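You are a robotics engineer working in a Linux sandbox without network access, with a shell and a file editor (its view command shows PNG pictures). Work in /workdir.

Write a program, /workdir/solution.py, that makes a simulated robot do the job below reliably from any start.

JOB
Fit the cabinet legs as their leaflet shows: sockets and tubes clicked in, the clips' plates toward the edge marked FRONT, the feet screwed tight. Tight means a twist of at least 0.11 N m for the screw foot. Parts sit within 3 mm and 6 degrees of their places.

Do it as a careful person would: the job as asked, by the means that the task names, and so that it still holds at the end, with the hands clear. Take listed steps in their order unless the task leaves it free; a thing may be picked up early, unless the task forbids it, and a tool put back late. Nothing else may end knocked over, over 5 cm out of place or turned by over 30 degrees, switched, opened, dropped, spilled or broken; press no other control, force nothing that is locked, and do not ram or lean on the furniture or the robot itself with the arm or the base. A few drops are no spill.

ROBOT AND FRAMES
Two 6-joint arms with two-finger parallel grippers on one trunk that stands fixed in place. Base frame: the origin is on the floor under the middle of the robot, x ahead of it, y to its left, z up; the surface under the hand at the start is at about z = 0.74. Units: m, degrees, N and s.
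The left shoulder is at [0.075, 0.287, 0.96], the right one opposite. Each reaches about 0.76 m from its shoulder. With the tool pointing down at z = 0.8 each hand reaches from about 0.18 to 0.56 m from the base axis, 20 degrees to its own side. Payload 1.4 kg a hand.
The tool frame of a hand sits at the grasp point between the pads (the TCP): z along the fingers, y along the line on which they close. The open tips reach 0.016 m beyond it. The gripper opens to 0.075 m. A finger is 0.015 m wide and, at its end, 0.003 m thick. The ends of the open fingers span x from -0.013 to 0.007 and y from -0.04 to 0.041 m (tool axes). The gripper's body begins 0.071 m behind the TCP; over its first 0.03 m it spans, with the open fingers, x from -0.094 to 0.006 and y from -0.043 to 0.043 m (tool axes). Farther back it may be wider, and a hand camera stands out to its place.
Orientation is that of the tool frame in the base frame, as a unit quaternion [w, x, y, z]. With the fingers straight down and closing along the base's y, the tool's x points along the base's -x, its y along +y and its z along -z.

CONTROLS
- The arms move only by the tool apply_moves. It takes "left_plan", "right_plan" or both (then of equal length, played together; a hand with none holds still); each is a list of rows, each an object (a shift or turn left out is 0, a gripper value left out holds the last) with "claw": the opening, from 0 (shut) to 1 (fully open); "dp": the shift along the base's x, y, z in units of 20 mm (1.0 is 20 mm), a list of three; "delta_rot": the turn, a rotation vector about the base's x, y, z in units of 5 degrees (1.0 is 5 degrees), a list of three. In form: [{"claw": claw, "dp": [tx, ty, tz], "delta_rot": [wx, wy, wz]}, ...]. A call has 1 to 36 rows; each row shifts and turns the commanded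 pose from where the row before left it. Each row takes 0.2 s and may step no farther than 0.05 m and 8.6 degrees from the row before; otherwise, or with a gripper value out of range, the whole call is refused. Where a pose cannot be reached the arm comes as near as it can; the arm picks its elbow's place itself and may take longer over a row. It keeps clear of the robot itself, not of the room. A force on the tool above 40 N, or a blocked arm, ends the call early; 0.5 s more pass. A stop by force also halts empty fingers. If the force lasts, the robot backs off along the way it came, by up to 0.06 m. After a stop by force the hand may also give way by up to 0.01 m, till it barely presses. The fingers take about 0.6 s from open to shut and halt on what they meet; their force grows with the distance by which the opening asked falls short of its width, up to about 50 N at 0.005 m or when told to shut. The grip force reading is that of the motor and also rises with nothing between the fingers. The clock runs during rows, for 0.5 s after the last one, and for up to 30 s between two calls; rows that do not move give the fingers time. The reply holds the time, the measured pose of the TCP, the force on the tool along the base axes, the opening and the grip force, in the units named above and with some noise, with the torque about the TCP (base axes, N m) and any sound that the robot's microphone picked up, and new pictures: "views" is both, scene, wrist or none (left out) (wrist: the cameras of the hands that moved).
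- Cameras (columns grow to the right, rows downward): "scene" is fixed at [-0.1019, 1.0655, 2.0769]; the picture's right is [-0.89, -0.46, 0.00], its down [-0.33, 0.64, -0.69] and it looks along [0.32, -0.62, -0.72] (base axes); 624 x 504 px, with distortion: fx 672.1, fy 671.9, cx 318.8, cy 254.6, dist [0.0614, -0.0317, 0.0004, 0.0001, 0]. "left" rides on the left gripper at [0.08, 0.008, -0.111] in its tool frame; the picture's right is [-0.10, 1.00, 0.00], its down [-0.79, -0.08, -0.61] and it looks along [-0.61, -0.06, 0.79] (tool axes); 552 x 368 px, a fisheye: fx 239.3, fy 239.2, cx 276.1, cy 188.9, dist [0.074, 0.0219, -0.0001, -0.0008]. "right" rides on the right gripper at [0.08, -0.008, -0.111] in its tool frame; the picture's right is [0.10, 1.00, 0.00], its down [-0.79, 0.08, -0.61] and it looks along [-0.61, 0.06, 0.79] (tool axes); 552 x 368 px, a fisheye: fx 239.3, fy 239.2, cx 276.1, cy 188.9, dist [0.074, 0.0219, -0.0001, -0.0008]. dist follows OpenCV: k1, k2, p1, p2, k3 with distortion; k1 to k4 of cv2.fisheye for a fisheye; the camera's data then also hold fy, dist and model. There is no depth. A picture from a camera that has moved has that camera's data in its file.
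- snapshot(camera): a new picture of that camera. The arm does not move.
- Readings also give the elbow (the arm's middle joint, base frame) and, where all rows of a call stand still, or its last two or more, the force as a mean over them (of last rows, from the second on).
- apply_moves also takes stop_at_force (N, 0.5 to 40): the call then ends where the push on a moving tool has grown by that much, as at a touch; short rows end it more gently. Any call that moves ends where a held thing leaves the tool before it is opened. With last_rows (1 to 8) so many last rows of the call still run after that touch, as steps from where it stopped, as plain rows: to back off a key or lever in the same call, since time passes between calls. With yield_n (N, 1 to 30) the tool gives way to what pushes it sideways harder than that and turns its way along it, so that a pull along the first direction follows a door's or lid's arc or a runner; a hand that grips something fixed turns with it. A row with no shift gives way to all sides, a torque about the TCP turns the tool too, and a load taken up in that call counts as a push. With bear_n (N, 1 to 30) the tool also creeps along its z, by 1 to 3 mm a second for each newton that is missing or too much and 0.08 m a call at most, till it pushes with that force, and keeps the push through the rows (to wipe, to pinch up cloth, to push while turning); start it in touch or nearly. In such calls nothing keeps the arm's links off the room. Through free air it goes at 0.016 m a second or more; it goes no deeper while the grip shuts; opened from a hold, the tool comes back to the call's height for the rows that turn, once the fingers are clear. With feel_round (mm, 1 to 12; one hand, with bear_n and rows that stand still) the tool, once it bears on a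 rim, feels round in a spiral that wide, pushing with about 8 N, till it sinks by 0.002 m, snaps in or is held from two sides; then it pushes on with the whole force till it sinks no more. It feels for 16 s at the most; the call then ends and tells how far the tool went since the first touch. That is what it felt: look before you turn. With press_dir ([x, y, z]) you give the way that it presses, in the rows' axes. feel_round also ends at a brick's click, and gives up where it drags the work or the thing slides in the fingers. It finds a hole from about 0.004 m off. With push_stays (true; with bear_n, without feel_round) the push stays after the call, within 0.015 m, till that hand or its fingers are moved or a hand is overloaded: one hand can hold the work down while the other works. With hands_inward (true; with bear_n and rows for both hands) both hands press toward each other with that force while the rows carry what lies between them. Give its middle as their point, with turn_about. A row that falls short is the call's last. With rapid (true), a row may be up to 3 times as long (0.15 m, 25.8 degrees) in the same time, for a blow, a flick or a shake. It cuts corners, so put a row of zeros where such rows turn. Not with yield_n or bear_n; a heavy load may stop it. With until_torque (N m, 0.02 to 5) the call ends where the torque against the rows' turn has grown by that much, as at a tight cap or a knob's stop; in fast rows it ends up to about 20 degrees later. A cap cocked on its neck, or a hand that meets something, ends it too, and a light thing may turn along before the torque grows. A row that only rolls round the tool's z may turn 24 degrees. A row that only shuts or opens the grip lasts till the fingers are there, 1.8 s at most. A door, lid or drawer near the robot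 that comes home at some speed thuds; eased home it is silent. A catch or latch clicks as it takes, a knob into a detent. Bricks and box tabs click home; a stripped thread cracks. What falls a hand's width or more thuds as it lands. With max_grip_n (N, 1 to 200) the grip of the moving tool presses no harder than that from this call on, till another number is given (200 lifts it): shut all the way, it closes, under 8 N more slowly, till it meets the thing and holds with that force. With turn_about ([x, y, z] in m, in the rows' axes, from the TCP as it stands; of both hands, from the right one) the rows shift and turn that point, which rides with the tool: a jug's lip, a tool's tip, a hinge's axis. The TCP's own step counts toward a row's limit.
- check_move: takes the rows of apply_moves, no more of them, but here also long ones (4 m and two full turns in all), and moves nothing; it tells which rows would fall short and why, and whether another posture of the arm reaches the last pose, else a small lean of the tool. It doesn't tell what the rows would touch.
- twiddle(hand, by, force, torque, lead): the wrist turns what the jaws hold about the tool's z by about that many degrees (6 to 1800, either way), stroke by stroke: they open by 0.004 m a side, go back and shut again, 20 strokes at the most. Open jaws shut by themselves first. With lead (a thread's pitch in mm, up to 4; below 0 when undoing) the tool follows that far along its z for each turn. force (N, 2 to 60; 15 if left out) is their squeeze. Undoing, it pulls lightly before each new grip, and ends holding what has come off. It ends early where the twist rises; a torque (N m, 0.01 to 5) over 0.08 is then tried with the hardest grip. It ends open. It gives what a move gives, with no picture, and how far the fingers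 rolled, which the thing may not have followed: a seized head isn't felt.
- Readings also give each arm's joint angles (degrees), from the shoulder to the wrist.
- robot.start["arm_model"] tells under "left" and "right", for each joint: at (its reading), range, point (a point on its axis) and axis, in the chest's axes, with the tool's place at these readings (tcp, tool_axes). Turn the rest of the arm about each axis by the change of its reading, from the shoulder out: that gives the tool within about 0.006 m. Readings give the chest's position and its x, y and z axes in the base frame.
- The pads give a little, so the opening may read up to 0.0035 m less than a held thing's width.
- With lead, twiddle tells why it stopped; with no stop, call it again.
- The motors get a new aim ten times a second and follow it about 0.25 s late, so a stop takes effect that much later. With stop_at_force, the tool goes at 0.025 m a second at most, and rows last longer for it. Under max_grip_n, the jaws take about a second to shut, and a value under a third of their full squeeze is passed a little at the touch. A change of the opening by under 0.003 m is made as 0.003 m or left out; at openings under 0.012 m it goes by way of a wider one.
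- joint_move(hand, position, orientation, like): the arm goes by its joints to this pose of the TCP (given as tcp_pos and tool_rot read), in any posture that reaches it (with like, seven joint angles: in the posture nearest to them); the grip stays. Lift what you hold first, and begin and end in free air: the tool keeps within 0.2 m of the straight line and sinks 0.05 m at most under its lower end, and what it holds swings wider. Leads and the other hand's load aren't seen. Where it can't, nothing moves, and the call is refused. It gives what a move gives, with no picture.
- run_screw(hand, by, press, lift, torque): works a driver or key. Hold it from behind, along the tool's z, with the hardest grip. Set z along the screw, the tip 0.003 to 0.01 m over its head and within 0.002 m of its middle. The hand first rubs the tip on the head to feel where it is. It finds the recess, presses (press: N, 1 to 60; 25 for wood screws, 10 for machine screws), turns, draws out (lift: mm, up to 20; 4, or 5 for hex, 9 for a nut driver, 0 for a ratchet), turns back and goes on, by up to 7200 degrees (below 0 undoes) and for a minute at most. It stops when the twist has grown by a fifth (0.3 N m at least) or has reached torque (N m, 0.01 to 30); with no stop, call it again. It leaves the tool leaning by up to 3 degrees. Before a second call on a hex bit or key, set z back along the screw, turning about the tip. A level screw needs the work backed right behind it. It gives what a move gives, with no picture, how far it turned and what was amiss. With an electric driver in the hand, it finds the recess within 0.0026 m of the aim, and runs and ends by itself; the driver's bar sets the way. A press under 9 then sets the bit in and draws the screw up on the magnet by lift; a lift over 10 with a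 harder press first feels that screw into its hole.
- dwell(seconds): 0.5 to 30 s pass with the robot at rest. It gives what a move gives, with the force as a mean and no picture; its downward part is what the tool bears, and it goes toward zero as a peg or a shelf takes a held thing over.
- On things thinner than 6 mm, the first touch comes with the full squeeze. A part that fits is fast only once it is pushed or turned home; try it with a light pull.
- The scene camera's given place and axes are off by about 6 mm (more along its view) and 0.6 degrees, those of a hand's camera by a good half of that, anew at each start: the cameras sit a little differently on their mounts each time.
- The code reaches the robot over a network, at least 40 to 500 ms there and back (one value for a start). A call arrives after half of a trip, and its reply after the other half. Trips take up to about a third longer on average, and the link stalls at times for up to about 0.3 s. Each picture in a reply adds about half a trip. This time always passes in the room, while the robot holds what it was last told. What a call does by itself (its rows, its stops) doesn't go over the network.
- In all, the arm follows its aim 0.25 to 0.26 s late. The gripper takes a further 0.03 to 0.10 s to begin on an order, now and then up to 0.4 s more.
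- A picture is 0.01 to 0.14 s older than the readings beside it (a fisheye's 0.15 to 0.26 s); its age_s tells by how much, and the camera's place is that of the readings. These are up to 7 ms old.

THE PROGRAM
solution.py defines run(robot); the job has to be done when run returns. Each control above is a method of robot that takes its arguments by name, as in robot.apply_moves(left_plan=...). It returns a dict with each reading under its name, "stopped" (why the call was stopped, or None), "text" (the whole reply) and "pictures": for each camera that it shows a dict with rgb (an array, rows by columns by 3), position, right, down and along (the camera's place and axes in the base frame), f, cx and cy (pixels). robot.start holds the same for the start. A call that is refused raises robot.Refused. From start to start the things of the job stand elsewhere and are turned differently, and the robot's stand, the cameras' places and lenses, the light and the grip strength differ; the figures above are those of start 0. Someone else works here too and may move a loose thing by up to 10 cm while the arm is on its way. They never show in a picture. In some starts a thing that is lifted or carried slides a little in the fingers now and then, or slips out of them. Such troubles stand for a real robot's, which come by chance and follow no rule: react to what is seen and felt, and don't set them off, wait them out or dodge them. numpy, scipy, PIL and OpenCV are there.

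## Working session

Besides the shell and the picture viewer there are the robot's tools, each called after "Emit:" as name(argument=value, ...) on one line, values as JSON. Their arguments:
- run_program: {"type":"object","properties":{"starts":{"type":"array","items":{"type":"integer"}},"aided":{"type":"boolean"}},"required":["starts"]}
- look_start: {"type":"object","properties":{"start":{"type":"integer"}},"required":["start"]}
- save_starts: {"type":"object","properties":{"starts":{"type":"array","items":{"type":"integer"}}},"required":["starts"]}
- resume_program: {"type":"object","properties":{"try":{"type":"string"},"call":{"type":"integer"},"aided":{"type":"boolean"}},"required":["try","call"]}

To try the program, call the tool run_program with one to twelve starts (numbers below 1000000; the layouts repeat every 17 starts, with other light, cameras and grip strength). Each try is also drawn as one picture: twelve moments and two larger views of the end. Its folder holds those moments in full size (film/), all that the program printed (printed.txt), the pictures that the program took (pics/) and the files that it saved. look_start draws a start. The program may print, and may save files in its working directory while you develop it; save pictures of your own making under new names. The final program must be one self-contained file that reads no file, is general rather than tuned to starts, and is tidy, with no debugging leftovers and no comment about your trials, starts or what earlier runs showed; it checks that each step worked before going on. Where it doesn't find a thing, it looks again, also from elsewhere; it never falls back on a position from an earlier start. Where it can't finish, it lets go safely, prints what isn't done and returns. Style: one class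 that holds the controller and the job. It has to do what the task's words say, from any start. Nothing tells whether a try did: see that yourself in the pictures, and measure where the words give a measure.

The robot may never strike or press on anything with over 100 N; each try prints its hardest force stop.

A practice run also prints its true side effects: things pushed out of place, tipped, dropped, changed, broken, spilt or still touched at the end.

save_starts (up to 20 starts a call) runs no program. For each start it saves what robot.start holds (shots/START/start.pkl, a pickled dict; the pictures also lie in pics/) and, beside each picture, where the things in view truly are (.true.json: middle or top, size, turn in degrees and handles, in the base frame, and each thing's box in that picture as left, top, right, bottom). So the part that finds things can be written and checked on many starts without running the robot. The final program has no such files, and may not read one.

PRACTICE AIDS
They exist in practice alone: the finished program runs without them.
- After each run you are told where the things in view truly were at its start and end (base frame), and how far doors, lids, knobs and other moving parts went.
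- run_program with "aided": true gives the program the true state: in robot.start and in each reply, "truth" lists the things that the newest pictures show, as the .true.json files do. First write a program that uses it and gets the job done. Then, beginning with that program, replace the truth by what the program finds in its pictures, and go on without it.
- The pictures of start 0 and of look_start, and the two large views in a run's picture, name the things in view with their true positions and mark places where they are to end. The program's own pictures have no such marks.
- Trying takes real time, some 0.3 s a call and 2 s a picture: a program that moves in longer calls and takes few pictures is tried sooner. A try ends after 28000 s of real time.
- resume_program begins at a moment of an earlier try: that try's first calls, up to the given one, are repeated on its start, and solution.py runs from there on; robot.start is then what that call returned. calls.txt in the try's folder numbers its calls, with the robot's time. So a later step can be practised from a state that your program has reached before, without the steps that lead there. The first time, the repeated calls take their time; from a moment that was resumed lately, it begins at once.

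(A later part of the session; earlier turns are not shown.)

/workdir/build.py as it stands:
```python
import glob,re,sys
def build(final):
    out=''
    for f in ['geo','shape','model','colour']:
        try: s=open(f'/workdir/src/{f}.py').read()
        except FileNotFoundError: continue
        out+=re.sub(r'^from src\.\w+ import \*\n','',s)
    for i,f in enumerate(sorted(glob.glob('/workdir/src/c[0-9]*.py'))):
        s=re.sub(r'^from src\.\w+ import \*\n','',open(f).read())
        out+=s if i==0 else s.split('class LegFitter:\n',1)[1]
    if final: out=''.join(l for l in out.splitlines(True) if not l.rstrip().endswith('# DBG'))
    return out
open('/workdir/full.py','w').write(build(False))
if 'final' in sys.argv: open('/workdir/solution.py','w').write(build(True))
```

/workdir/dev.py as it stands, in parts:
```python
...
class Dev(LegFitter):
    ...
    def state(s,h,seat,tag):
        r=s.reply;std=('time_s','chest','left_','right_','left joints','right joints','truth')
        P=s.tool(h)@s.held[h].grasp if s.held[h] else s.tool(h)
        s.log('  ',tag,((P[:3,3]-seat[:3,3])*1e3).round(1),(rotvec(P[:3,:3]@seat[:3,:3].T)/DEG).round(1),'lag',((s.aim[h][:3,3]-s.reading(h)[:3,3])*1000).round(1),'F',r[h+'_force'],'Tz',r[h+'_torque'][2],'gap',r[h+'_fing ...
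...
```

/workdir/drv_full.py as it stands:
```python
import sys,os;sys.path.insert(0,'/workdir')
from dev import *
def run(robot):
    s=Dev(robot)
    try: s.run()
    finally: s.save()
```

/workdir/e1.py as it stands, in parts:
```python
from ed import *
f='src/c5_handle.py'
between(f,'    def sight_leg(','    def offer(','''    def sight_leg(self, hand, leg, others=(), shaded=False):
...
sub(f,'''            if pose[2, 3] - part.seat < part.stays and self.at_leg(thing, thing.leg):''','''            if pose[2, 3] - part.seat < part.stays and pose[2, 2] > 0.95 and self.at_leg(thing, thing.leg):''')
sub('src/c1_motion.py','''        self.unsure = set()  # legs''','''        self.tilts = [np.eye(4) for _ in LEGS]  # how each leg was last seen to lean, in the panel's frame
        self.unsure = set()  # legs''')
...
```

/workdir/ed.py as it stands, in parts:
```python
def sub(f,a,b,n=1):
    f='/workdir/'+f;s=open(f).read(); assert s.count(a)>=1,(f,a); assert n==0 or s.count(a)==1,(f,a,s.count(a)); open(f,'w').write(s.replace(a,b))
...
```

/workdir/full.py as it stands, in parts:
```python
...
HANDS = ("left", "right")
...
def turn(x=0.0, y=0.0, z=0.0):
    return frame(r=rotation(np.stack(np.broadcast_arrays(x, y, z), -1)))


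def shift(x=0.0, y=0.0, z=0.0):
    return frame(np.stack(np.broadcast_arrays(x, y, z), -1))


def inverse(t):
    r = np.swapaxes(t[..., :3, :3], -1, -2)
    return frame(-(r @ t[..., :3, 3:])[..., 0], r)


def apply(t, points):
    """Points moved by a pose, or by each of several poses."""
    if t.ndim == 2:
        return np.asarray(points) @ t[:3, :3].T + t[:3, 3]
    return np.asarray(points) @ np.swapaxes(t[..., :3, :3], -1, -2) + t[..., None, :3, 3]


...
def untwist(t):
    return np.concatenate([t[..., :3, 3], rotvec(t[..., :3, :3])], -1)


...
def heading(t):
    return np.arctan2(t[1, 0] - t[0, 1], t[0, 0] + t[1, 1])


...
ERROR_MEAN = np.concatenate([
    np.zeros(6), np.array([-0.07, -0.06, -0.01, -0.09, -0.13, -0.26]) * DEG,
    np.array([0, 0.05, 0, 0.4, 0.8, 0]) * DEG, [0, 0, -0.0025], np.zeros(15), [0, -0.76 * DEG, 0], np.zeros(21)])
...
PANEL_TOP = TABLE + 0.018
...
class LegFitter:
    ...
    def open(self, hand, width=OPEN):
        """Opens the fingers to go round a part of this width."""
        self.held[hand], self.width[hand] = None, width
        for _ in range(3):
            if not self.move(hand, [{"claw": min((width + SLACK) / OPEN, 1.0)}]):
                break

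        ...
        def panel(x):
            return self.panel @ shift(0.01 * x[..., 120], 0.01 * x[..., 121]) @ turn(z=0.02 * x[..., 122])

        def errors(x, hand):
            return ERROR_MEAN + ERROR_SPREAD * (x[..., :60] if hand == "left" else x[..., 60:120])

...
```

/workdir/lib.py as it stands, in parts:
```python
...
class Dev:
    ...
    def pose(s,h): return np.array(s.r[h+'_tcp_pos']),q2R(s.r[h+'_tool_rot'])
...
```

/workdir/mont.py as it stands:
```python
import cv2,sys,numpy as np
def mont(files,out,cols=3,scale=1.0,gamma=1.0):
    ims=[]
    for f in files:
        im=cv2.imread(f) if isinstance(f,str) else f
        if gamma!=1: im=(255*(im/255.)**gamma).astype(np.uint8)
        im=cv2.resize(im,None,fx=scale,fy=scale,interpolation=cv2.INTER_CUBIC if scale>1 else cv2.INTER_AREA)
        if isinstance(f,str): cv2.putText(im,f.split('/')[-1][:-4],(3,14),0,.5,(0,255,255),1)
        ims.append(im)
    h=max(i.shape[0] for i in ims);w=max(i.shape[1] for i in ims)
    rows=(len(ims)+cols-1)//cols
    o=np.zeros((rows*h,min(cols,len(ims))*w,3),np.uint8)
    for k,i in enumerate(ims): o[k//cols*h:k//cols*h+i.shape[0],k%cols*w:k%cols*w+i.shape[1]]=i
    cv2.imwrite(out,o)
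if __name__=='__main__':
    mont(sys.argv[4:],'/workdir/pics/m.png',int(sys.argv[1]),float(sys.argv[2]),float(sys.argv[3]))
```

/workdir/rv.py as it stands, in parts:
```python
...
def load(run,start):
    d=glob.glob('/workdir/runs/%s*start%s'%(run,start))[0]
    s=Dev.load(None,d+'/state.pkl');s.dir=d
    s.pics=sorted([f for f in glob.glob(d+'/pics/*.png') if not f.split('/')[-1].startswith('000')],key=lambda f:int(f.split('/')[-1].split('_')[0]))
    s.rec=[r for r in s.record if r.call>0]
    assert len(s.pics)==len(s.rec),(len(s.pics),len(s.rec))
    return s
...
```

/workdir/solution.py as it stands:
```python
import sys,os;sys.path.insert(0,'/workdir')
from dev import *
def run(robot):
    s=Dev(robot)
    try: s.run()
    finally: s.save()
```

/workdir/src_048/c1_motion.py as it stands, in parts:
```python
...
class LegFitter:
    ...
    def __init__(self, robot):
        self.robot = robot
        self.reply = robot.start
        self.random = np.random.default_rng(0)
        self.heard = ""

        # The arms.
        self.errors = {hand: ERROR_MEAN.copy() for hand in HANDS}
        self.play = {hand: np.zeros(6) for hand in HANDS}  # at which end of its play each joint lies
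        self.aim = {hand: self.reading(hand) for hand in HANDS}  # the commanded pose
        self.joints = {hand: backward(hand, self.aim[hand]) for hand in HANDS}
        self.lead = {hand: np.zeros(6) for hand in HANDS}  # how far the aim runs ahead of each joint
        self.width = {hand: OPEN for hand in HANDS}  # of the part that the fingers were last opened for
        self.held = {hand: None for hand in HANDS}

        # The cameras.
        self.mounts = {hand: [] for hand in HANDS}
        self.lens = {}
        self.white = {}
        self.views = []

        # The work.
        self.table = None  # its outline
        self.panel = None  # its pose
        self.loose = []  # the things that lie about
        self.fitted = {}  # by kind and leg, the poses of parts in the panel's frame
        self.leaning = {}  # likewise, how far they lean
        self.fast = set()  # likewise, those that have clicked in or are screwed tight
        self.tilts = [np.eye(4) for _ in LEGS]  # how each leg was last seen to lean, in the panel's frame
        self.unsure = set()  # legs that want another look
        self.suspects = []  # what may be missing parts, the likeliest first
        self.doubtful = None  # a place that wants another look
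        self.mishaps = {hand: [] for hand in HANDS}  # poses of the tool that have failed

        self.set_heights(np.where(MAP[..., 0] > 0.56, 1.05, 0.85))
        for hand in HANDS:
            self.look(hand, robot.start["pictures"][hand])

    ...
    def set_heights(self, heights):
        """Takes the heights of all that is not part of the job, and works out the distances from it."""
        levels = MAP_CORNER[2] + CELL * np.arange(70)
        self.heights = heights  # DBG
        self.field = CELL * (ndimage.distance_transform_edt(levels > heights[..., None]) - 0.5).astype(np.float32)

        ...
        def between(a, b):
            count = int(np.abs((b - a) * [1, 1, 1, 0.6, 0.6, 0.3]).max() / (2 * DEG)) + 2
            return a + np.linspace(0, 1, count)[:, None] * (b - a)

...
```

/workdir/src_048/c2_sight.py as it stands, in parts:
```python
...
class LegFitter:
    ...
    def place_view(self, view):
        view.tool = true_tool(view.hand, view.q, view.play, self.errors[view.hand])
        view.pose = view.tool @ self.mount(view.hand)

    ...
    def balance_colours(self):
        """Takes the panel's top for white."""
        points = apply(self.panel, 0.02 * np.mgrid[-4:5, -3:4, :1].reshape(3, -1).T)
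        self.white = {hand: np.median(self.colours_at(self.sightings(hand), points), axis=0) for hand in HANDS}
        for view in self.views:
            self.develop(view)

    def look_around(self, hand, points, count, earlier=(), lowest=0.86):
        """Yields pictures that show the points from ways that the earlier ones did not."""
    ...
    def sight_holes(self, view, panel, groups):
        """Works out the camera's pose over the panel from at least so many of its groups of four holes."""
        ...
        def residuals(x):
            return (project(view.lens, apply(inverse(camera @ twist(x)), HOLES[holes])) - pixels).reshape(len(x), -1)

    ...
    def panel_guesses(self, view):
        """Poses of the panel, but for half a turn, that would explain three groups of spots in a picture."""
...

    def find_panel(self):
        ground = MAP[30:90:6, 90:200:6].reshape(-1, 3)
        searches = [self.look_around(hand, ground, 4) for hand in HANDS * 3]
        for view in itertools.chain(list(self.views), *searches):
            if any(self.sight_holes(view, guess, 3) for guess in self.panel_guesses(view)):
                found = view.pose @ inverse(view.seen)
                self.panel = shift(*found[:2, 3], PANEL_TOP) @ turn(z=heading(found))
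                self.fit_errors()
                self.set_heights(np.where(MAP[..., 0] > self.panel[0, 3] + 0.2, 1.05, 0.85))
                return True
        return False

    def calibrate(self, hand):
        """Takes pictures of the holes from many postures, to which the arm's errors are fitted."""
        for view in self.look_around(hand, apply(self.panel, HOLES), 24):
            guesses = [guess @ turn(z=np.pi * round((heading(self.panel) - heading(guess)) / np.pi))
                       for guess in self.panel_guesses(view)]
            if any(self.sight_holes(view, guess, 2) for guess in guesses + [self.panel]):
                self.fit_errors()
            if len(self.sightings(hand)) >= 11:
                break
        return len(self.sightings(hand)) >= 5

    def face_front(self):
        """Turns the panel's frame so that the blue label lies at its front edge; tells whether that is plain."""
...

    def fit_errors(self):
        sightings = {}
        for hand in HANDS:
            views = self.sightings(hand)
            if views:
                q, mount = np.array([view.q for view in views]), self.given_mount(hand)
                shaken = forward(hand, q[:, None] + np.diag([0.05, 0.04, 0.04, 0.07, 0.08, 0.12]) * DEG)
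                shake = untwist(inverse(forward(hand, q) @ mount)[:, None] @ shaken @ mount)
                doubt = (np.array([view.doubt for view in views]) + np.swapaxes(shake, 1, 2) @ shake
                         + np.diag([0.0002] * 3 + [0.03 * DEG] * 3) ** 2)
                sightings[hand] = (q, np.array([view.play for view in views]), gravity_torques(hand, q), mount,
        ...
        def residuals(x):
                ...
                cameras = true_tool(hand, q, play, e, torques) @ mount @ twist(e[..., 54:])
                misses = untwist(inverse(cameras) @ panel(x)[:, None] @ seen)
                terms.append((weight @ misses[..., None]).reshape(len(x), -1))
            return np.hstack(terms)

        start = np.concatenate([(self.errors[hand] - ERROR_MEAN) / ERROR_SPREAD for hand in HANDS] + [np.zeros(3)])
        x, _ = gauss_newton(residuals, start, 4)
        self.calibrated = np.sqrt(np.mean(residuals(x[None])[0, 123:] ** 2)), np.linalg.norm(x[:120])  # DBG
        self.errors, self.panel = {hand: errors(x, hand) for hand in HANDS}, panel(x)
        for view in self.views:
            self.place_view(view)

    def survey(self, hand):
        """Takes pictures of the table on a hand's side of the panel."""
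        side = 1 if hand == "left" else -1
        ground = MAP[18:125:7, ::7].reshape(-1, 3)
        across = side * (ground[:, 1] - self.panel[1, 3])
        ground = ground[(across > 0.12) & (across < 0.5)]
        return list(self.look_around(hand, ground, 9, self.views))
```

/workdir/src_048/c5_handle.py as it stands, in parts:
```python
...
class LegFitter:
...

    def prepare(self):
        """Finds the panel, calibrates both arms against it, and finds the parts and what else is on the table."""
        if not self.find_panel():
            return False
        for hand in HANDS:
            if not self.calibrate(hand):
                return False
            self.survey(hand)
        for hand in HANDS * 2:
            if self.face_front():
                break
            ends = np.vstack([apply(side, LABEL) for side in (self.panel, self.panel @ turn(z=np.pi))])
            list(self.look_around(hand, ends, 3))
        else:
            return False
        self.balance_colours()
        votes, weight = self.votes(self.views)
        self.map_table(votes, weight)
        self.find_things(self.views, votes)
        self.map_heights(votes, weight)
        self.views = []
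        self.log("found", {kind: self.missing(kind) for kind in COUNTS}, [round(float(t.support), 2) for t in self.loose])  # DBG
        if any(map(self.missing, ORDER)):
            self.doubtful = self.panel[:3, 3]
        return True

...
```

```bash
cd /workdir && cat > st30.py <<'E'
from rv import *
s=Dev.load(None,'runs/048_start93/state.pkl')
print(s.calibrated,s.panel[:3,3],heading(s.panel)/DEG)
for h in HANDS:
    print(h,((s.errors[h]-ERROR_MEAN)/ERROR_SPREAD).round(1))
    for v in s.views:
        if v.hand==h: print(v.call, None if v.seen is None else (len(v.holes[0]),sorted(set(np.array(v.holes[0])//4)),(untwist(inverse(v.pose)@s.panel@v.seen)*[1e3,1e3,1e3,57,57,57]).round(1)))
E
python3 st30.py
```

```text
(np.float64(16.146298335406463), np.float64(123.40432569006398)) [ 0.2131 -0.1438  0.758 ] 70.77808488721692
left [-11.3  -2.2   1.6  -1.6   0.3  -0.7   1.1   0.2  -0.7   1.6  -0.4   0.3   0.   -0.2   0.2  -0.9  -1.1   0.   -1.1  38.6  -2.5  -4.    0.9  -0.5  -1.4   0.9  -2.2  -4.5   0.9  -1.8  -2.5   0.9  -0.8
  -2.5   1.8   0.4  -0.3   1.7  -2.1  -0.1  -1.1  -1.1   1.8  -1.1   1.3   0.8   0.8   0.    0.3  -0.1   1.6  -0.    0.4   0.    0.7   2.6  -1.1   0.2  -0.9  -1. ]
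0 None
3 (12, [np.int64(0), np.int64(2), np.int64(3)], array([ 1.4,  1.5,  0.9,  0. , -0.1,  0. ]))
5 (16, [np.int64(0), np.int64(1), np.int64(2), np.int64(3)], array([ 1.2, -0.5,  0.8,  0.1, -0. ,  0. ]))
7 (16, [np.int64(0), np.int64(1), np.int64(2), np.int64(3)], array([-2.6, -0.1, -1.1, -0.2,  0. , -0.2]))
9 (12, [np.int64(0), np.int64(1), np.int64(3)], array([-0.3, -0.6, -0.7,  0.2,  0.1,  0.2]))
11 None
13 (8, [np.int64(1), np.int64(3)], array([-0.3, -2.8, -1.9, -0.7, -0.3, -0. ]))
15 (12, [np.int64(1), np.int64(2), np.int64(3)], array([ 1.2,  1. , -0.4,  0.2, -0. ,  0.3]))
17 (8, [np.int64(0), np.int64(2)], array([-1.5,  0.8,  2. , -0.1, -0.3, -0.1]))
19 None
21 (16, [np.int64(0), np.int64(1), np.int64(2), np.int64(3)], array([ 0.5, -1.2, -0.1,  0.1,  0.2, -0. ]))
23 (8, [np.int64(1), np.int64(3)], array([-0. ,  2.4,  0.3,  0.5,  0.3, -0. ]))
25 (8, [np.int64(1), np.int64(3)], array([-1.3,  1.2,  1. ,  0.1,  0. ,  0.1]))
27 (8, [np.int64(0), np.int64(1)], array([ 1.6, -0.1,  1.7,  0. , -0.2, -0.2]))
29 None
31 None
33 None
35 None
37 None
39 None
41 None
43 None
45 None
right [  4.3   1.7  44.3  -6.6   0.3  13.1 -19.1   1.4  -8.5  41.1  -5.5  -2.8   0.   13.1  30.6  16.6  -7.8  -0.    1.1 -38.6  -4.2 -27.    6.7  -1.6 -15.8   6.7  11.7 -20.2   7.6 -21.1 -18.2   7.6   2.6
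 -18.3  10.5   3.7 -16.3 -14.    0.6   2.3   1.    0.5   5.9   0.8  19.7   8.1  22.3  12.    2.9  -0.4  -2.1  -0.   -8.8  -0.8  25.   17.3 -22.6   4.2   7.8  -1.7]
0 None
48 (16, [np.int64(0), np.int64(1), np.int64(2), np.int64(3)], array([ 3.6, 14.9, -3.6, -0.7,  3. ,  2.1]))
50 (12, [np.int64(0), np.int64(1), np.int64(2)], array([-20.1,   5.1,  23.9,  -5.3,   0.5,   0.3]))
52 (16, [np.int64(0), np.int64(1), np.int64(2), np.int64(3)], array([ -4.5,  -8.9, -10.7,  -0.3,  -4.2,  -1.1]))
54 (8, [np.int64(0), np.int64(2)], array([ 73.1, -86.2, -20.9,  -7.5,  -6. ,  -5.6]))
```

```bash
cd /workdir && cat > st31.py <<'E'
import glob,pickle,sys
sys.path.insert(0,'/workdir')
from dev import *
for f in sorted(glob.glob('runs/0[2-4]*/state.pkl')):
    if f[5:8] not in('020','028','033','034','036','044','048'): continue
    try: d=pickle.load(open(f,'rb'))
    except Exception as e: print(f,e);continue
    print(f[5:16],np.round(d.get('calibrated'),2),end=' | ')
E
python3 st31.py; grep -h blue runs/04[48]*/dbg.txt | cut -c1-120
```

```text
020_start34 [0.97 7.1 ] | 020_start35 [0.74 6.31] | 020_start36 [0.96 7.14] | 020_start37 [0.93 6.69] | 020_start38 [1.15 8.11] | 020_start39 [0.79 7.75] | 020_start40 [1.07 8.38] | 020_start41 [0.73 6.59] | 020_start43 [0.79 8.15] | 020_start44 [0.76 7.49] | 020_start45 [0.61 7.04] | 020_start49 [1.03 9.61] | 028_start56 [0.77 6.68] | 028_start57 [0.49 4.9 ] | 028_start58 [0.65 5.08] | 028_start59 [0.64 6.68] | 028_start60 [0.92 6.74] | 028_start61 [0.68 5.77] | 033_start62 [0.68 5.5 ] | 033_start63 [0.71 5.61] | 033_start65 [0.62 5.59] | 033_start66 [0.58 4.33] | 033_start67 [0.63 5.16] | 034_start62 [0.68 5.12] | 034_start65 [0.64 5.73] | 034_start67 [0.68 5.14] | 034_start68 [0.61 4.1 ] | 034_start69 [0.58 4.16] | 034_start70 [0.6  3.94]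 | 034_start71 [0.62 5.07] | 036_start74 [0.6  5.45] | 036_start75 [0.71 4.9 ] | 036_start76 [0.65 6.07] | 036_start79 [0.58 4.91] | 036_start80 [0.7  5.88] | 036_start81 [0.65 6.5 ] | 036_start82 [0.68 5.16] | 044_start83 [0.57 4.25] | 044_start84 [0.61 5.63] | 044_start85 [0.55 4.25] | 044_start86 [0.59 4.48] | 044_start87 [0.66 4.86] | 044_start88 [0.7  4.71] | 044_start89 [0.67 4.2 ] | 048_start90 [0.8  6.77] | 048_start91 [0.62 5.83] | 048_start92 [0.65 5.15] | 048_start93 [ 16.15 123.4 ] | 048_start94 [0.7  6.43] | 048_start95 [0.85 6.13] | 048_start96 [0.61 5.18] | #86 220s blue [np.float64(0.3588235294117647), np.float64(-0.07272727272727272)]
#84 207s blue [np.float64(-0.12464589235127478), np.float64(0.32184999321849994)]
#85 246s blue [np.float64(0.38498826291079813), np.float64(-0.04240282685512368)]
#86 217s blue [np.float64(0.37910292322057026), np.float64(-0.04748603351955307)]
#95 248s blue [np.float64(0.33050664750269493), np.float64(-0.09579566310923798)]
#81 199s blue [np.float64(0.34127071823204425), np.float64(-0.10789473684210527)]
#86 211s blue [np.float64(0.4), np.float64(-0.054901960784313725)]
#80 247s blue [np.float64(-0.0798611111111111), np.float64(0.33)]
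#84 218s blue [np.float64(-0.10989010989010989), np.float64(0.3251231527093596)]
#80 200s blue [np.float64(-0.11221122112211221), np.float64(0.3258142894667717)]
#86 231s blue [np.float64(-0.0649355030224525), np.float64(0.3682008368200837)]
#87 226s blue [np.float64(-0.09375), np.float64(0.3151726226529376)]
#80 244s blue [np.float64(0.4), np.float64(-0.04261363636363636)]
```

```bash
cd /workdir && cat ed.py && python3 - <<'E'
from ed import *
f='src/c2_sight.py'
sub(f,'''    def find_panel(self):
        ground =''','''    def find_panel(self):
        self.set_heights(np.where(MAP[..., 0] > 0.56, 1.05, 0.85))
        ground =''')
sub(f,'''            guesses = [guess @ turn(z=np.pi * round((heading(self.panel) - heading(guess)) / np.pi))
                       for guess in self.panel_guesses(view)]
            if any(self.sight_holes(view, guess, 2) for guess in guesses + [self.panel]):
                self.fit_errors()
''','''            guesses = [guess @ turn(z=np.pi * round((heading(self.panel) - heading(guess)) / np.pi))
                       for guess in self.panel_guesses(view)]
            seen = any(self.sight_holes(view, guess, 3) for guess in guesses) or self.sight_holes(view, self.panel, 2)
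            if seen and not self.fit_errors():
                view.seen = None
''')
sub(f,'''    def fit_errors(self):
        sightings = {}''','''    def fit_errors(self):
        """Fits the arms' errors and the panel's place to the sightings; tells whether these agree with each other."""
        sightings = {}''')
sub(f,'''        self.errors, self.panel = {hand: errors(x, hand) for hand in HANDS}, panel(x)
        for view in self.views:
            self.place_view(view)
''','''        if not np.mean(residuals(x[None]) ** 2) < 2.5:
            self.log("SIGHTING REJECTED", self.calibrated)  # DBG
            return False
        self.errors, self.panel = {hand: errors(x, hand) for hand in HANDS}, panel(x)
        for view in self.views:
            self.place_view(view)
        return True
''')
sub(f,'''                self.fit_errors()
                self.set_heights(np.where(MAP[..., 0] > self.panel[0, 3] + 0.2, 1.05, 0.85))
                return True
''','''                self.set_heights(np.where(MAP[..., 0] > self.panel[0, 3] + 0.2, 1.05, 0.85))
                return self.fit_errors()
''')
f='src/c1_motion.py'
sub(f,'''        self.set_heights(np.where(MAP[..., 0] > 0.56, 1.05, 0.85))
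        for hand''','''        for hand''')
sub(f,'''        self.table = None  # its outline
''','''        self.table = None  # its outline
        self.field = None  # the distances from all on it that is not part of the job
''')
f='src/c5_handle.py'
between(f,'    def prepare(self):','        self.balance_colours()','''    def orient(self):
        """Finds the panel and its front edge, calibrates both arms against it and takes pictures of the table;
        tells whether all of that worked."""
        if not self.find_panel():
            return False
        for hand in HANDS:
            if not self.calibrate(hand):
                return False
            self.survey(hand)
        for hand in HANDS * 2:
            if self.face_front():
                return True
            ends = np.vstack([apply(side, LABEL) for side in (self.panel, self.panel @ turn(z=np.pi))])
            list(self.look_around(hand, ends, 3))
        return False

    def prepare(self):
        """Finds the panel, if need be beginning anew, then the parts and what else is on the table."""
        for _ in range(3):
            if self.orient():
                break
            self.log("ANEW")  # DBG
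            self.views, self.panel, self.errors = [], None, {hand: ERROR_MEAN.copy() for hand in HANDS}
        else:
            return False
''')
E
grep -n -A32 "def prepare" src/c5_handle.py | head -40; grep -h " leg [0-3] " runs/048*/dbg.txt | awk '{print $1,$4,$5,$6,$7,$8}' | tr '\n' '|' | cut -c1-4000
```

```text
def sub(f,a,b,n=1):
    f='/workdir/'+f;s=open(f).read(); assert s.count(a)>=1,(f,a); assert n==0 or s.count(a)==1,(f,a,s.count(a)); open(f,'w').write(s.replace(a,b))
def between(f,a,b,new):
    f='/workdir/'+f;s=open(f).read(); i=s.index(a); j=s.index(b,i+1) if b else len(s); open(f,'w').write(s[:i]+new+s[j:])
548:    def prepare(self):
549-        """Finds the panel, if need be beginning anew, then the parts and what else is on the table."""
550-        for _ in range(3):
551-            if self.orient():
552-                break
553-            self.log("ANEW")  # DBG
554-            self.views, self.panel, self.errors = [], None, {hand: ERROR_MEAN.copy() for hand in HANDS}
555-        else:
556-            return False
557-        self.balance_colours()
558-        votes, weight = self.votes(self.views)
559-        self.map_table(votes, weight)
560-        self.find_things(self.views, votes)
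561-        self.map_heights(votes, weight)
562-        self.views = []
563-        self.log("found", {kind: self.missing(kind) for kind in COUNTS}, [round(float(t.support), 2) for t in self.loose])  # DBG
564-        if any(map(self.missing, ORDER)):
565-            self.doubtful = self.panel[:3, 3]
566-        return True
567-
568-    def review(self, legs):
569-        """Looks at legs from both sides and measures their parts anew; gives up those that are not there.
570-        The foot of a leg that leans is to be gripped and turned again, which rights the leg."""
571-        self.unsure = set()
572-        points = apply(self.panel, np.c_[LEGS[legs], [0.04] * len(legs)])
573-        views = [view for hand in HANDS for view in self.look_around(hand, points, 4)]
574-        panel = self.track_panel(views)
575-        if panel is None:
576-            self.doubtful = self.panel[:3, 3]
577-            return
578-        for leg in legs:
579-            topmost = True
580-            best = self.best_views(views, SimpleNamespace(kind="tube", pose=panel @ self.seat("tube", leg)), 6)
#91 3 0.4 [0. 0.] |#119 2 0.4 [0. 0.] |#169 1 0.4 [0. 0.] |#203 0 0.4 [0. 0.] |#259 3 0.4 [0. 0.] |#300 2 0.4 [0. 0.] |#343 1 0.4 [0. 0.] |#390 0 0.4 [0. 0.] |#413 1 0.7 [ 0.1 -0.|#461 0 0.69 [0.1 0.1] |#498 3 0.82 [ 0. -0.1]|#591 2 0.82 [ 0. -0.1]|#730 1 0.74 [-0. -0.1] |#814 0 0.7 [-0. 0.1] |#919 0 0.76 [-0.2 0.3] |#919 1 0.72 [0.1 0.3] |#919 2 0.78 [-0.3 -0.6] |#919 3 0.79 [-0.1 0.2] |#94 3 0.4 [0. 0.] |#163 2 0.4 [0. 0.] |#189 1 0.4 [0. 0.] |#216 0 0.4 [0. 0.] |#237 3 0.4 [0. 0.] |#276 2 0.4 [0. 0.] |#298 1 0.4 [0. 0.] |#374 0 0.4 [0. 0.] |#412 1 0.7 [ 0.4 -0.|#445 0 0.71 [ 0. -0.1]|#479 3 0.79 [ 0. -0.1]|#604 2 0.82 [ 0. -0.]|#711 1 0.71 [0. 0.] |#821 0 0.78 [ 0. -0.]|#933 0 0.8 [0.2 0.1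] |#933 1 0.79 [0.6 0.5] |#933 2 0.81 [-0.4 -0.1] |#933 3 0.78 [ 0.2 -0.3]|#93 2 0.4 [0. 0.] |#125 3 0.4 [0. 0.] |#156 0 0.4 [0. 0.] |#231 1 0.4 [0. 0.] |#265 2 0.4 [0. 0.] |#317 3 0.4 [0. 0.] |#340 0 0.4 [0. 0.] |#384 1 0.4 [0. 0.] |#406 0 0.69 [-0.2 0. ]|#439 1 0.72 [-0. 0.1] |#473 2 0.81 [-0. 0.] |#629 3 0.79 [ 0.1 -0.3]|#750 0 0.72 [-0. 0.1] |#878 1 0.7 [0.1 0. ]|#990 0 0.74 [ 0.1 -0.|#990 1 0.73 [-0.1 0.2] |#990 2 0.77 [ 0.1 -0.|#990 3 0.8 [0.3 0.8] |#96 2 0.4 [0. 0.] |#165 3 0.4 [0. 0.] |#195 0 0.4 [0. 0.] |#244 1 0.4 [0. 0.] |#269 2 0.4 [0. 0.] |#313 3 0.4 [0. 0.] |#342 0 0.4 [0. 0.] |#408 1 0.4 [0. 0.] |#433 0 0.7 [-0.2 0.1] |#469 1 0.7 [ 0.1 -0.1]|#500 2 0.76 [-0. 0.1] |#699 3 0.78 [-0.2 0.1] |#849 0 0.72 [0. 0.] |#989 1 0.7 [ 0.1 -0.|#1099 0 0.66 [-1.2 0.4] |#1099 1 0.72 [0.1 0.6] |#1099 2 0.78 [-0.1 -0.2] |#1099 3 0.81 [0.2 0.5] |#99 2 0.4 [0. 0.] |#130 3 0.4 [0. 0.] |#170 0 0.4 [0. 0.] |#236 1 0.4 [0. 0.] |#259 2 0.4 [0. 0.] |#281 3 0.4 [0. 0.] |#311 0 0.4 [0. 0.] |#359 1 0.4 [0. 0.] |#394 0 0.64 [-0.8 1.6] |#443 1 0.68 [0.7 0.3] |#478 2 0.78 [-0. 0.1] |#611 3 0.78 [0. 0.1] |#728 0 0.68 [-0.1 0. ]|#854 1 0.76 [-0.1 0. ]|#973 0 0.76 [ 0.2 -0.2]|#973 1 0.74 [-0.1 0.4] |#973 2 0.77 [0. 0.4] |#973 3 0.81 [ 0.3 -0.6]|#91 1 0.4 [0. 0.] |#113 0 0.4 [0. 0.] |#137 3 0.4 [0. 0.] |#208 2 0.4 [0. 0.] |#258 1 0.4 [0. 0.] |#304 0 0.4 [0. 0.] |#367 3 0.4 [0. 0.] |#457 2 0.4 [0. 0.] |#490 1 0.69 [-0. -0.3] |#541 0 0.72 [-0. -0.] |#574 1 0.75 [-0.2 0.1] |#723 0 0.72 [-0.1 0.1] |#835 3 0.78 [-0. -0.] |#963 2 0.82 [ 0. -0.2]|#1084 0 0.77 [0.2 0.5] |#1084 1 0.76 [ 0.4 -0.|#1084 2 0.75 [-0.2 -0.6] |#1084 3 0.79 [-0.3 0. ]|
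```

```bash
cd /workdir && python3 build.py && cat > st30.py <<'E'
from rv import *
for mode in (3,2):
    s=Dev.load(None,'runs/048_start93/state.pkl')
    V=[v for v in s.views if v.call<=27 or v.call>=48];s.views=[];s.errors={h:ERROR_MEAN.copy() for h in HANDS};s.panel=None
    for v in V:
        v.seen=None;s.place_view(v);s.views.append(v)
        if s.panel is None:
            if any(s.sight_holes(v,g,3) for g in s.panel_guesses(v)):
                f=v.pose@inverse(v.seen);s.panel=shift(*f[:2,3],PANEL_TOP)@turn(z=heading(f));print('first',s.fit_errors())
            continue
        G=[g@turn(z=np.pi*round((heading(s.panel)-heading(g))/np.pi)) for g in s.panel_guesses(v)]
        seen=any(s.sight_holes(v,g,mode) for g in G) or s.sight_holes(v,s.panel,2)
        if seen and not s.fit_errors(): v.seen=None
        if v.call>=48: print(mode,v.call,seen,v.seen is not None,v.seen is not None and sorted(set(int(h)//4 for h in v.holes[0])),np.round(s.calibrated,2))
E
python3 st30.py && python3 build.py final && python3 lint.py | grep -v "unused local"; rm -rf src_049 && cp -r src src_049 && cp drv_full.py solution.py
```

```text
first True
3 48 True True [0, 1, 2, 3] [0.78 4.32]
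3 50 True True [0, 1, 2] [0.76 5.73]
3 52 True True [0, 1, 2, 3] [0.76 5.87]
3 54 True True [1, 2, 3] [0.79 6.16]
first True
2 48 True True [0, 1, 2, 3] [0.78 4.32]
2 50 True True [0, 1, 2] [0.76 5.73]
2 52 True True [0, 1, 2, 3] [0.76 5.87]
#57 179s SIGHTING REJECTED (np.float64(16.14599522052635), np.float64(123.37791707112687))
2 54 True False False [ 16.15 123.38]
unused globals {'grasps_of', 'surface', '_'}
unused methods set() stored never read set() self undefined set()
long []
words []
```

Emit:
run_program(starts=[97,98,99,100,101,102,103], aided=true)

```text
start 97: the program ran to its end; ended at 2374 s after 1131 calls; force stops 0; side effects: none; picture: runs/049_start97/film.png
truly, at the start (base frame, m): cabinet floor panel middle [0.361, -0.033, 0.749], turned -90.0 degrees; plinth clip middle [0.225, 0.293, 0.751], turned 52.0 degrees; plinth clip middle [0.253, 0.212, 0.751], turned -103.0 degrees; leg socket middle [0.489, 0.293, 0.759], turned -107.0 degrees; leg tube middle [0.419, 0.178, 0.782], turned -107.0 degrees; screw foot middle [0.449, -0.447, 0.759], turned 8.0 degrees; leg socket middle [0.524, -0.357, 0.759], turned -90.0 degrees; leg tube middle [0.402, 0.248, 0.782], turned -107.0 degrees; screw foot middle [0.33, -0.455, 0.759], turned -131.0 degrees; leg socket middle [0.531, 0.108, 0.759], turned -84.0 degrees; leg tube middle [0.324, 0.19, 0.782], turned -73.0 degrees; screw foot middle [0.2, -0.283, 0.759], turned 12.0 degrees; leg socket middle [0.529, -0.161, 0.759], turned -179.0 degrees; leg tube middle [0.327, 0.305, 0.782], turned -85.0 degrees; screw foot middle [0.27, -0.305, 0.757], turned 155.0 degrees; thick pine block middle [0.349, -0.335, 0.753], turned -93.0 degrees
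truly, at the end (base frame, m): cabinet floor panel middle [0.36, -0.033, 0.749], turned -90.0 degrees; plinth clip middle [0.283, -0.158, 0.798], turned -90.0 degrees; plinth clip middle [0.282, 0.092, 0.797], turned -90.0 degrees; leg socket middle [0.433, 0.092, 0.767], turned 0.0 degrees; leg tube middle [0.29, -0.158, 0.805], turned -107.0 degrees; screw foot middle [0.434, 0.092, 0.847], turned -38.0 degrees; leg socket middle [0.433, -0.158, 0.767], turned 0.0 degrees; leg tube middle [0.289, 0.092, 0.805], turned 133.0 degrees; screw foot middle [0.434, -0.157, 0.847], turned 154.0 degrees; leg socket middle [0.289, 0.092, 0.767], turned -180.0 degrees; leg tube middle [0.434, -0.158, 0.805], turned -60.0 degrees; screw foot middle [0.291, -0.158, 0.847], turned -33.0 degrees; leg socket middle [0.29, -0.158, 0.767], turned -180.0 degrees; leg tube middle [0.434, 0.092, 0.805], turned 5.0 degrees; screw foot middle [0.289, 0.092, 0.847], turned -41.0 degrees; green lever breaker middle [0.325, -0.54, 0.778], turned -93.0 degrees
All four legs are fitted and tight.

start 98: the program ran to its end; ended at 1946 s after 999 calls; force stops 0; side effects: none; picture: runs/049_start98/film.png
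truly, at the start (base frame, m): cabinet floor panel middle [0.384, 0.011, 0.749], turned -91.0 degrees; plinth clip middle [0.297, 0.349, 0.751], turned -66.0 degrees; plinth clip middle [0.27, 0.27, 0.751], turned -84.0 degrees; leg socket middle [0.58, 0.336, 0.759], turned -99.0 degrees; leg tube middle [0.564, 0.128, 0.782], turned -57.0 degrees; screw foot middle [0.27, -0.328, 0.759], turned 169.0 degrees; leg socket middle [0.625, -0.418, 0.759], turned 155.0 degrees; leg tube middle [0.457, 0.239, 0.782], turned -72.0 degrees; screw foot middle [0.653, -0.299, 0.759], turned 108.0 degrees; leg socket middle [0.551, 0.235, 0.759], turned -91.0 degrees; leg tube middle [0.37, 0.263, 0.782], turned -55.0 degrees; screw foot middle [0.353, -0.426, 0.759], turned 122.0 degrees; leg socket middle [0.536, -0.217, 0.759], turned -74.0 degrees; leg tube middle [0.421, 0.335, 0.782], turned -70.0 degrees; screw foot middle [0.528, -0.295, 0.759], turned -98.0 degrees; green lever breaker middle [0.375, -0.49, 0.778], turned -93.0 degrees
truly, at the end (base frame, m): cabinet floor panel middle [0.376, 0.013, 0.749], turned -94.0 degrees; plinth clip middle [0.307, 0.143, 0.797], turned -94.0 degrees; plinth clip middle [0.288, -0.106, 0.797], turned -94.0 degrees; leg socket middle [0.458, 0.132, 0.767], turned -4.0 degrees; leg tube middle [0.295, -0.106, 0.805], turned 32.0 degrees; screw foot middle [0.315, 0.143, 0.846], turned -178.0 degrees; leg socket middle [0.295, -0.106, 0.767], turned -94.0 degrees; leg tube middle [0.458, 0.132, 0.805], turned 16.0 degrees; screw foot middle [0.295, -0.106, 0.846], turned -149.0 degrees; leg socket middle [0.314, 0.143, 0.767], turned -4.0 degrees; leg tube middle [0.315, 0.143, 0.805], turned 17.0 degrees; screw foot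 middle [0.458, 0.132, 0.846], turned 105.0 degrees; leg socket middle [0.439, -0.117, 0.767], turned -94.0 degrees; leg tube middle [0.439, -0.117, 0.805], turned -62.0 degrees; screw foot middle [0.439, -0.117, 0.846], turned -144.0 degrees; green lever breaker middle [0.375, -0.49, 0.778], turned -93.0 degrees
All four legs are fitted and tight.

start 99: the program ran to its end; ended at 1940 s after 958 calls; force stops 0; side effects: none; picture: runs/049_start99/film.png
truly, at the start (base frame, m): cabinet floor panel middle [0.392, -0.113, 0.749], turned -92.0 degrees; plinth clip middle [0.251, 0.202, 0.751], turned 95.0 degrees; plinth clip middle [0.312, 0.112, 0.751], turned -78.0 degrees; leg socket middle [0.607, 0.243, 0.759], turned -96.0 degrees; leg tube middle [0.469, 0.159, 0.782], turned -121.0 degrees; screw foot middle [0.26, -0.503, 0.759], turned -55.0 degrees; leg socket middle [0.651, -0.334, 0.759], turned -76.0 degrees; leg tube middle [0.454, 0.245, 0.782], turned -81.0 degrees; screw foot middle [0.447, -0.427, 0.766], turned -92.0 degrees; leg socket middle [0.55, 0.115, 0.759], turned -68.0 degrees; leg tube middle [0.457, 0.098, 0.782], turned -81.0 degrees; screw foot middle [0.276, -0.414, 0.759], turned 137.0 degrees; leg socket middle [0.555, -0.353, 0.759], turned -51.0 degrees; leg tube middle [0.372, 0.222, 0.756], turned -32.0 degrees; screw foot middle [0.655, -0.415, 0.759], turned 172.0 degrees; green lever breaker middle [0.375, -0.59, 0.778], turned -93.0 degrees
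truly, at the end (base frame, m): cabinet floor panel middle [0.391, -0.115, 0.749], turned -91.0 degrees; plinth clip middle [0.315, 0.012, 0.797], turned -91.0 degrees; plinth clip middle [0.31, -0.238, 0.798], turned -91.0 degrees; leg socket middle [0.323, 0.012, 0.767], turned -1.0 degrees; leg tube middle [0.318, -0.239, 0.805], turned -106.0 degrees; screw foot middle [0.466, 0.008, 0.847], turned 110.0 degrees; leg socket middle [0.317, -0.238, 0.767], turned -1.0 degrees; leg tube middle [0.467, 0.008, 0.805], turned 7.0 degrees; screw foot middle [0.318, -0.239, 0.847], turned -3.0 degrees; leg socket middle [0.467, 0.008, 0.767], turned -91.0 degrees; leg tube middle [0.461, -0.242, 0.805], turned -170.0 degrees; screw foot middle [0.461, -0.242, 0.847], turned -88.0 degrees; leg socket middle [0.461, -0.242, 0.767], turned -91.0 degrees; leg tube middle [0.323, 0.011, 0.805], turned -10.0 degrees; screw foot middle [0.323, 0.011, 0.847], turned -111.0 degrees; green lever breaker middle [0.375, -0.59, 0.778], turned -93.0 degrees
All four legs are fitted and tight.

start 100: the program ran to its end; ended at 1857 s after 893 calls; force stops 0; side effects: none; picture: runs/049_start100/film.png
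truly, at the start (base frame, m): cabinet floor panel middle [0.351, -0.059, 0.749], turned -87.0 degrees; plinth clip middle [0.243, 0.295, 0.751], turned 47.0 degrees; plinth clip middle [0.217, 0.197, 0.751], turned -94.0 degrees; leg socket middle [0.578, 0.278, 0.759], turned -96.0 degrees; leg tube middle [0.396, 0.172, 0.756], turned -35.0 degrees; screw foot middle [0.59, -0.317, 0.759], turned -96.0 degrees; leg socket middle [0.6, -0.447, 0.759], turned 108.0 degrees; leg tube middle [0.389, 0.3, 0.782], turned -93.0 degrees; screw foot middle [0.31, -0.461, 0.759], turned -171.0 degrees; leg socket middle [0.491, 0.186, 0.759], turned -94.0 degrees; leg tube middle [0.388, 0.245, 0.782], turned -81.0 degrees; screw foot middle [0.219, -0.29, 0.759], turned 131.0 degrees; leg socket middle [0.483, -0.301, 0.759], turned -80.0 degrees; leg tube middle [0.317, 0.224, 0.756], turned 87.0 degrees; screw foot middle [0.495, -0.427, 0.759], turned 20.0 degrees; thick pine block middle [0.345, -0.33, 0.753], turned -90.0 degrees
truly, at the end (base frame, m): cabinet floor panel middle [0.352, -0.061, 0.749], turned -88.0 degrees; plinth clip middle [0.271, 0.062, 0.798], turned -89.0 degrees; plinth clip middle [0.278, -0.188, 0.798], turned -88.0 degrees; leg socket middle [0.421, 0.067, 0.767], turned -178.0 degrees; leg tube middle [0.285, -0.188, 0.805], turned 107.0 degrees; screw foot middle [0.279, 0.062, 0.847], turned 174.0 degrees; leg socket middle [0.285, -0.188, 0.767], turned -88.0 degrees; leg tube middle [0.422, 0.067, 0.805], turned -17.0 degrees; screw foot middle [0.429, -0.184, 0.846], turned 129.0 degrees; leg socket middle [0.278, 0.062, 0.767], turned 92.0 degrees; leg tube middle [0.429, -0.183, 0.805], turned -66.0 degrees; screw foot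 middle [0.286, -0.188, 0.847], turned 102.0 degrees; leg socket middle [0.429, -0.183, 0.767], turned 92.0 degrees; leg tube middle [0.278, 0.062, 0.805], turned 162.0 degrees; screw foot middle [0.422, 0.067, 0.847], turned -10.0 degrees; green lever breaker middle [0.325, -0.54, 0.778], turned -93.0 degrees
All four legs are fitted and tight.

start 101: the program ran to its end; ended at 2067 s after 844 calls; force stops 0; side effects: none; picture: runs/049_start101/film.png
truly, at the start (base frame, m): cabinet floor panel middle [0.382, -0.05, 0.749], turned 90.0 degrees; plinth clip middle [0.267, 0.292, 0.751], turned -58.0 degrees; plinth clip middle [0.228, 0.206, 0.751], turned -91.0 degrees; leg socket middle [0.518, 0.273, 0.759], turned -102.0 degrees; leg tube middle [0.392, 0.169, 0.782], turned -89.0 degrees; screw foot middle [0.209, -0.293, 0.759], turned 35.0 degrees; leg socket middle [0.479, -0.476, 0.759], turned -86.0 degrees; leg tube middle [0.412, 0.268, 0.756], turned -80.0 degrees; screw foot middle [0.265, -0.437, 0.759], turned -73.0 degrees; leg socket middle [0.525, 0.182, 0.759], turned -67.0 degrees; leg tube middle [0.316, 0.16, 0.782], turned -79.0 degrees; screw foot middle [0.576, -0.378, 0.759], turned -171.0 degrees; leg socket middle [0.588, -0.275, 0.759], turned -99.0 degrees; leg tube middle [0.34, 0.293, 0.782], turned -71.0 degrees; screw foot middle [0.5, -0.282, 0.759], turned -27.0 degrees; thick pine block middle [0.345, -0.33, 0.753], turned -90.0 degrees
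truly, at the end (base frame, m): cabinet floor panel middle [0.381, -0.05, 0.749], turned 89.0 degrees; plinth clip middle [0.459, -0.176, 0.797], turned 89.0 degrees; plinth clip middle [0.461, 0.074, 0.798], turned 89.0 degrees; leg socket middle [0.453, 0.074, 0.767], turned -1.0 degrees; leg tube middle [0.307, -0.174, 0.805], turned -29.0 degrees; screw foot middle [0.307, -0.174, 0.847], turned 140.0 degrees; leg socket middle [0.451, -0.176, 0.767], turned 89.0 degrees; leg tube middle [0.31, 0.076, 0.805], turned 133.0 degrees; screw foot middle [0.451, -0.176, 0.846], turned -58.0 degrees; leg socket middle [0.309, 0.076, 0.767], turned -1.0 degrees; leg tube middle [0.451, -0.176, 0.805], turned -64.0 degrees; screw foot middle [0.31, 0.076, 0.846], turned 39.0 degrees; leg socket middle [0.307, -0.174, 0.767], turned 179.0 degrees; leg tube middle [0.453, 0.074, 0.805], turned 5.0 degrees; screw foot middle [0.453, 0.074, 0.847], turned -58.0 degrees; green lever breaker middle [0.325, -0.54, 0.778], turned -93.0 degrees
All four legs are fitted and tight.

start 102: the program ran to its end; ended at 1871 s after 862 calls; force stops 0; side effects: none; picture: runs/049_start102/film.png
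truly, at the start (base frame, m): cabinet floor panel middle [0.422, -0.001, 0.749], turned -101.0 degrees; plinth clip middle [0.289, 0.318, 0.751], turned 157.0 degrees; plinth clip middle [0.277, 0.241, 0.751], turned -96.0 degrees; leg socket middle [0.58, 0.339, 0.759], turned -115.0 degrees; leg tube middle [0.445, 0.237, 0.782], turned -73.0 degrees; screw foot middle [0.278, -0.299, 0.759], turned -65.0 degrees; leg socket middle [0.634, -0.274, 0.759], turned -96.0 degrees; leg tube middle [0.454, 0.308, 0.782], turned -85.0 degrees; screw foot middle [0.537, -0.353, 0.759], turned 65.0 degrees; leg socket middle [0.568, 0.247, 0.759], turned -81.0 degrees; leg tube middle [0.373, 0.271, 0.782], turned -88.0 degrees; screw foot middle [0.549, -0.438, 0.759], turned -87.0 degrees; leg socket middle [0.521, -0.259, 0.759], turned 128.0 degrees; leg tube middle [0.368, 0.341, 0.782], turned -71.0 degrees; screw foot middle [0.418, -0.415, 0.759], turned 55.0 degrees; green lever breaker middle [0.375, -0.49, 0.778], turned -93.0 degrees
truly, at the end (base frame, m): cabinet floor panel middle [0.421, -0.002, 0.749], turned -101.0 degrees; plinth clip middle [0.366, 0.135, 0.797], turned -101.0 degrees; plinth clip middle [0.321, -0.111, 0.797], turned -101.0 degrees; leg socket middle [0.516, 0.107, 0.767], turned -11.0 degrees; leg tube middle [0.515, 0.107, 0.805], turned 52.0 degrees; screw foot middle [0.515, 0.107, 0.846], turned -30.0 degrees; leg socket middle [0.328, -0.112, 0.767], turned -11.0 degrees; leg tube middle [0.328, -0.112, 0.805], turned 159.0 degrees; screw foot middle [0.47, -0.138, 0.847], turned 70.0 degrees; leg socket middle [0.374, 0.134, 0.767], turned -101.0 degrees; leg tube middle [0.374, 0.134, 0.805], turned -24.0 degrees;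 screw foot middle [0.329, -0.112, 0.847], turned -37.0 degrees; leg socket middle [0.47, -0.138, 0.767], turned -101.0 degrees; leg tube middle [0.47, -0.138, 0.805], turned -52.0 degrees; screw foot middle [0.374, 0.134, 0.847], turned 180.0 degrees; green lever breaker middle [0.375, -0.49, 0.778], turned -93.0 degrees
All four legs are fitted and tight.

start 103: the program ran to its end; ended at 1767 s after 872 calls; force stops 0; side effects: none; picture: runs/049_start103/film.png
truly, at the start (base frame, m): cabinet floor panel middle [0.417, -0.089, 0.749], turned -87.0 degrees; plinth clip middle [0.295, 0.212, 0.751], turned -85.0 degrees; plinth clip middle [0.274, 0.149, 0.751], turned -97.0 degrees; leg socket middle [0.544, 0.226, 0.759], turned -81.0 degrees; leg tube middle [0.458, 0.151, 0.756], turned 69.0 degrees; screw foot middle [0.639, -0.388, 0.759], turned -161.0 degrees; leg socket middle [0.53, -0.432, 0.759], turned -87.0 degrees; leg tube middle [0.458, 0.224, 0.782], turned -116.0 degrees; screw foot middle [0.514, -0.521, 0.759], turned -59.0 degrees; leg socket middle [0.548, 0.137, 0.759], turned -78.0 degrees; leg tube middle [0.378, 0.139, 0.782], turned -76.0 degrees; screw foot middle [0.287, -0.324, 0.759], turned 110.0 degrees; leg socket middle [0.527, -0.341, 0.759], turned -64.0 degrees; leg tube middle [0.361, 0.21, 0.756], turned -124.0 degrees; screw foot middle [0.277, -0.442, 0.759], turned -87.0 degrees; thick pine block middle [0.395, -0.38, 0.753], turned -90.0 degrees
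truly, at the end (base frame, m): cabinet floor panel middle [0.417, -0.09, 0.749], turned -87.0 degrees; plinth clip middle [0.332, 0.031, 0.797], turned -87.0 degrees; plinth clip middle [0.345, -0.219, 0.798], turned -87.0 degrees; leg socket middle [0.483, 0.039, 0.767], turned -177.0 degrees; leg tube middle [0.34, 0.031, 0.805], turned 129.0 degrees; screw foot middle [0.34, 0.032, 0.846], turned 174.0 degrees; leg socket middle [0.496, -0.211, 0.767], turned -177.0 degrees; leg tube middle [0.483, 0.039, 0.805], turned -96.0 degrees; screw foot middle [0.483, 0.039, 0.846], turned -24.0 degrees; leg socket middle [0.34, 0.031, 0.767], turned 93.0 degrees; leg tube middle [0.496, -0.211, 0.805], turned 109.0 degrees; screw foot middle [0.496, -0.211, 0.846], turned 144.0 degrees; leg socket middle [0.353, -0.218, 0.767], turned 3.0 degrees; leg tube middle [0.353, -0.218, 0.805], turned 108.0 degrees; screw foot middle [0.353, -0.218, 0.847], turned -77.0 degrees; green lever breaker middle [0.375, -0.59, 0.778], turned -93.0 degrees
All four legs are fitted and tight.
```

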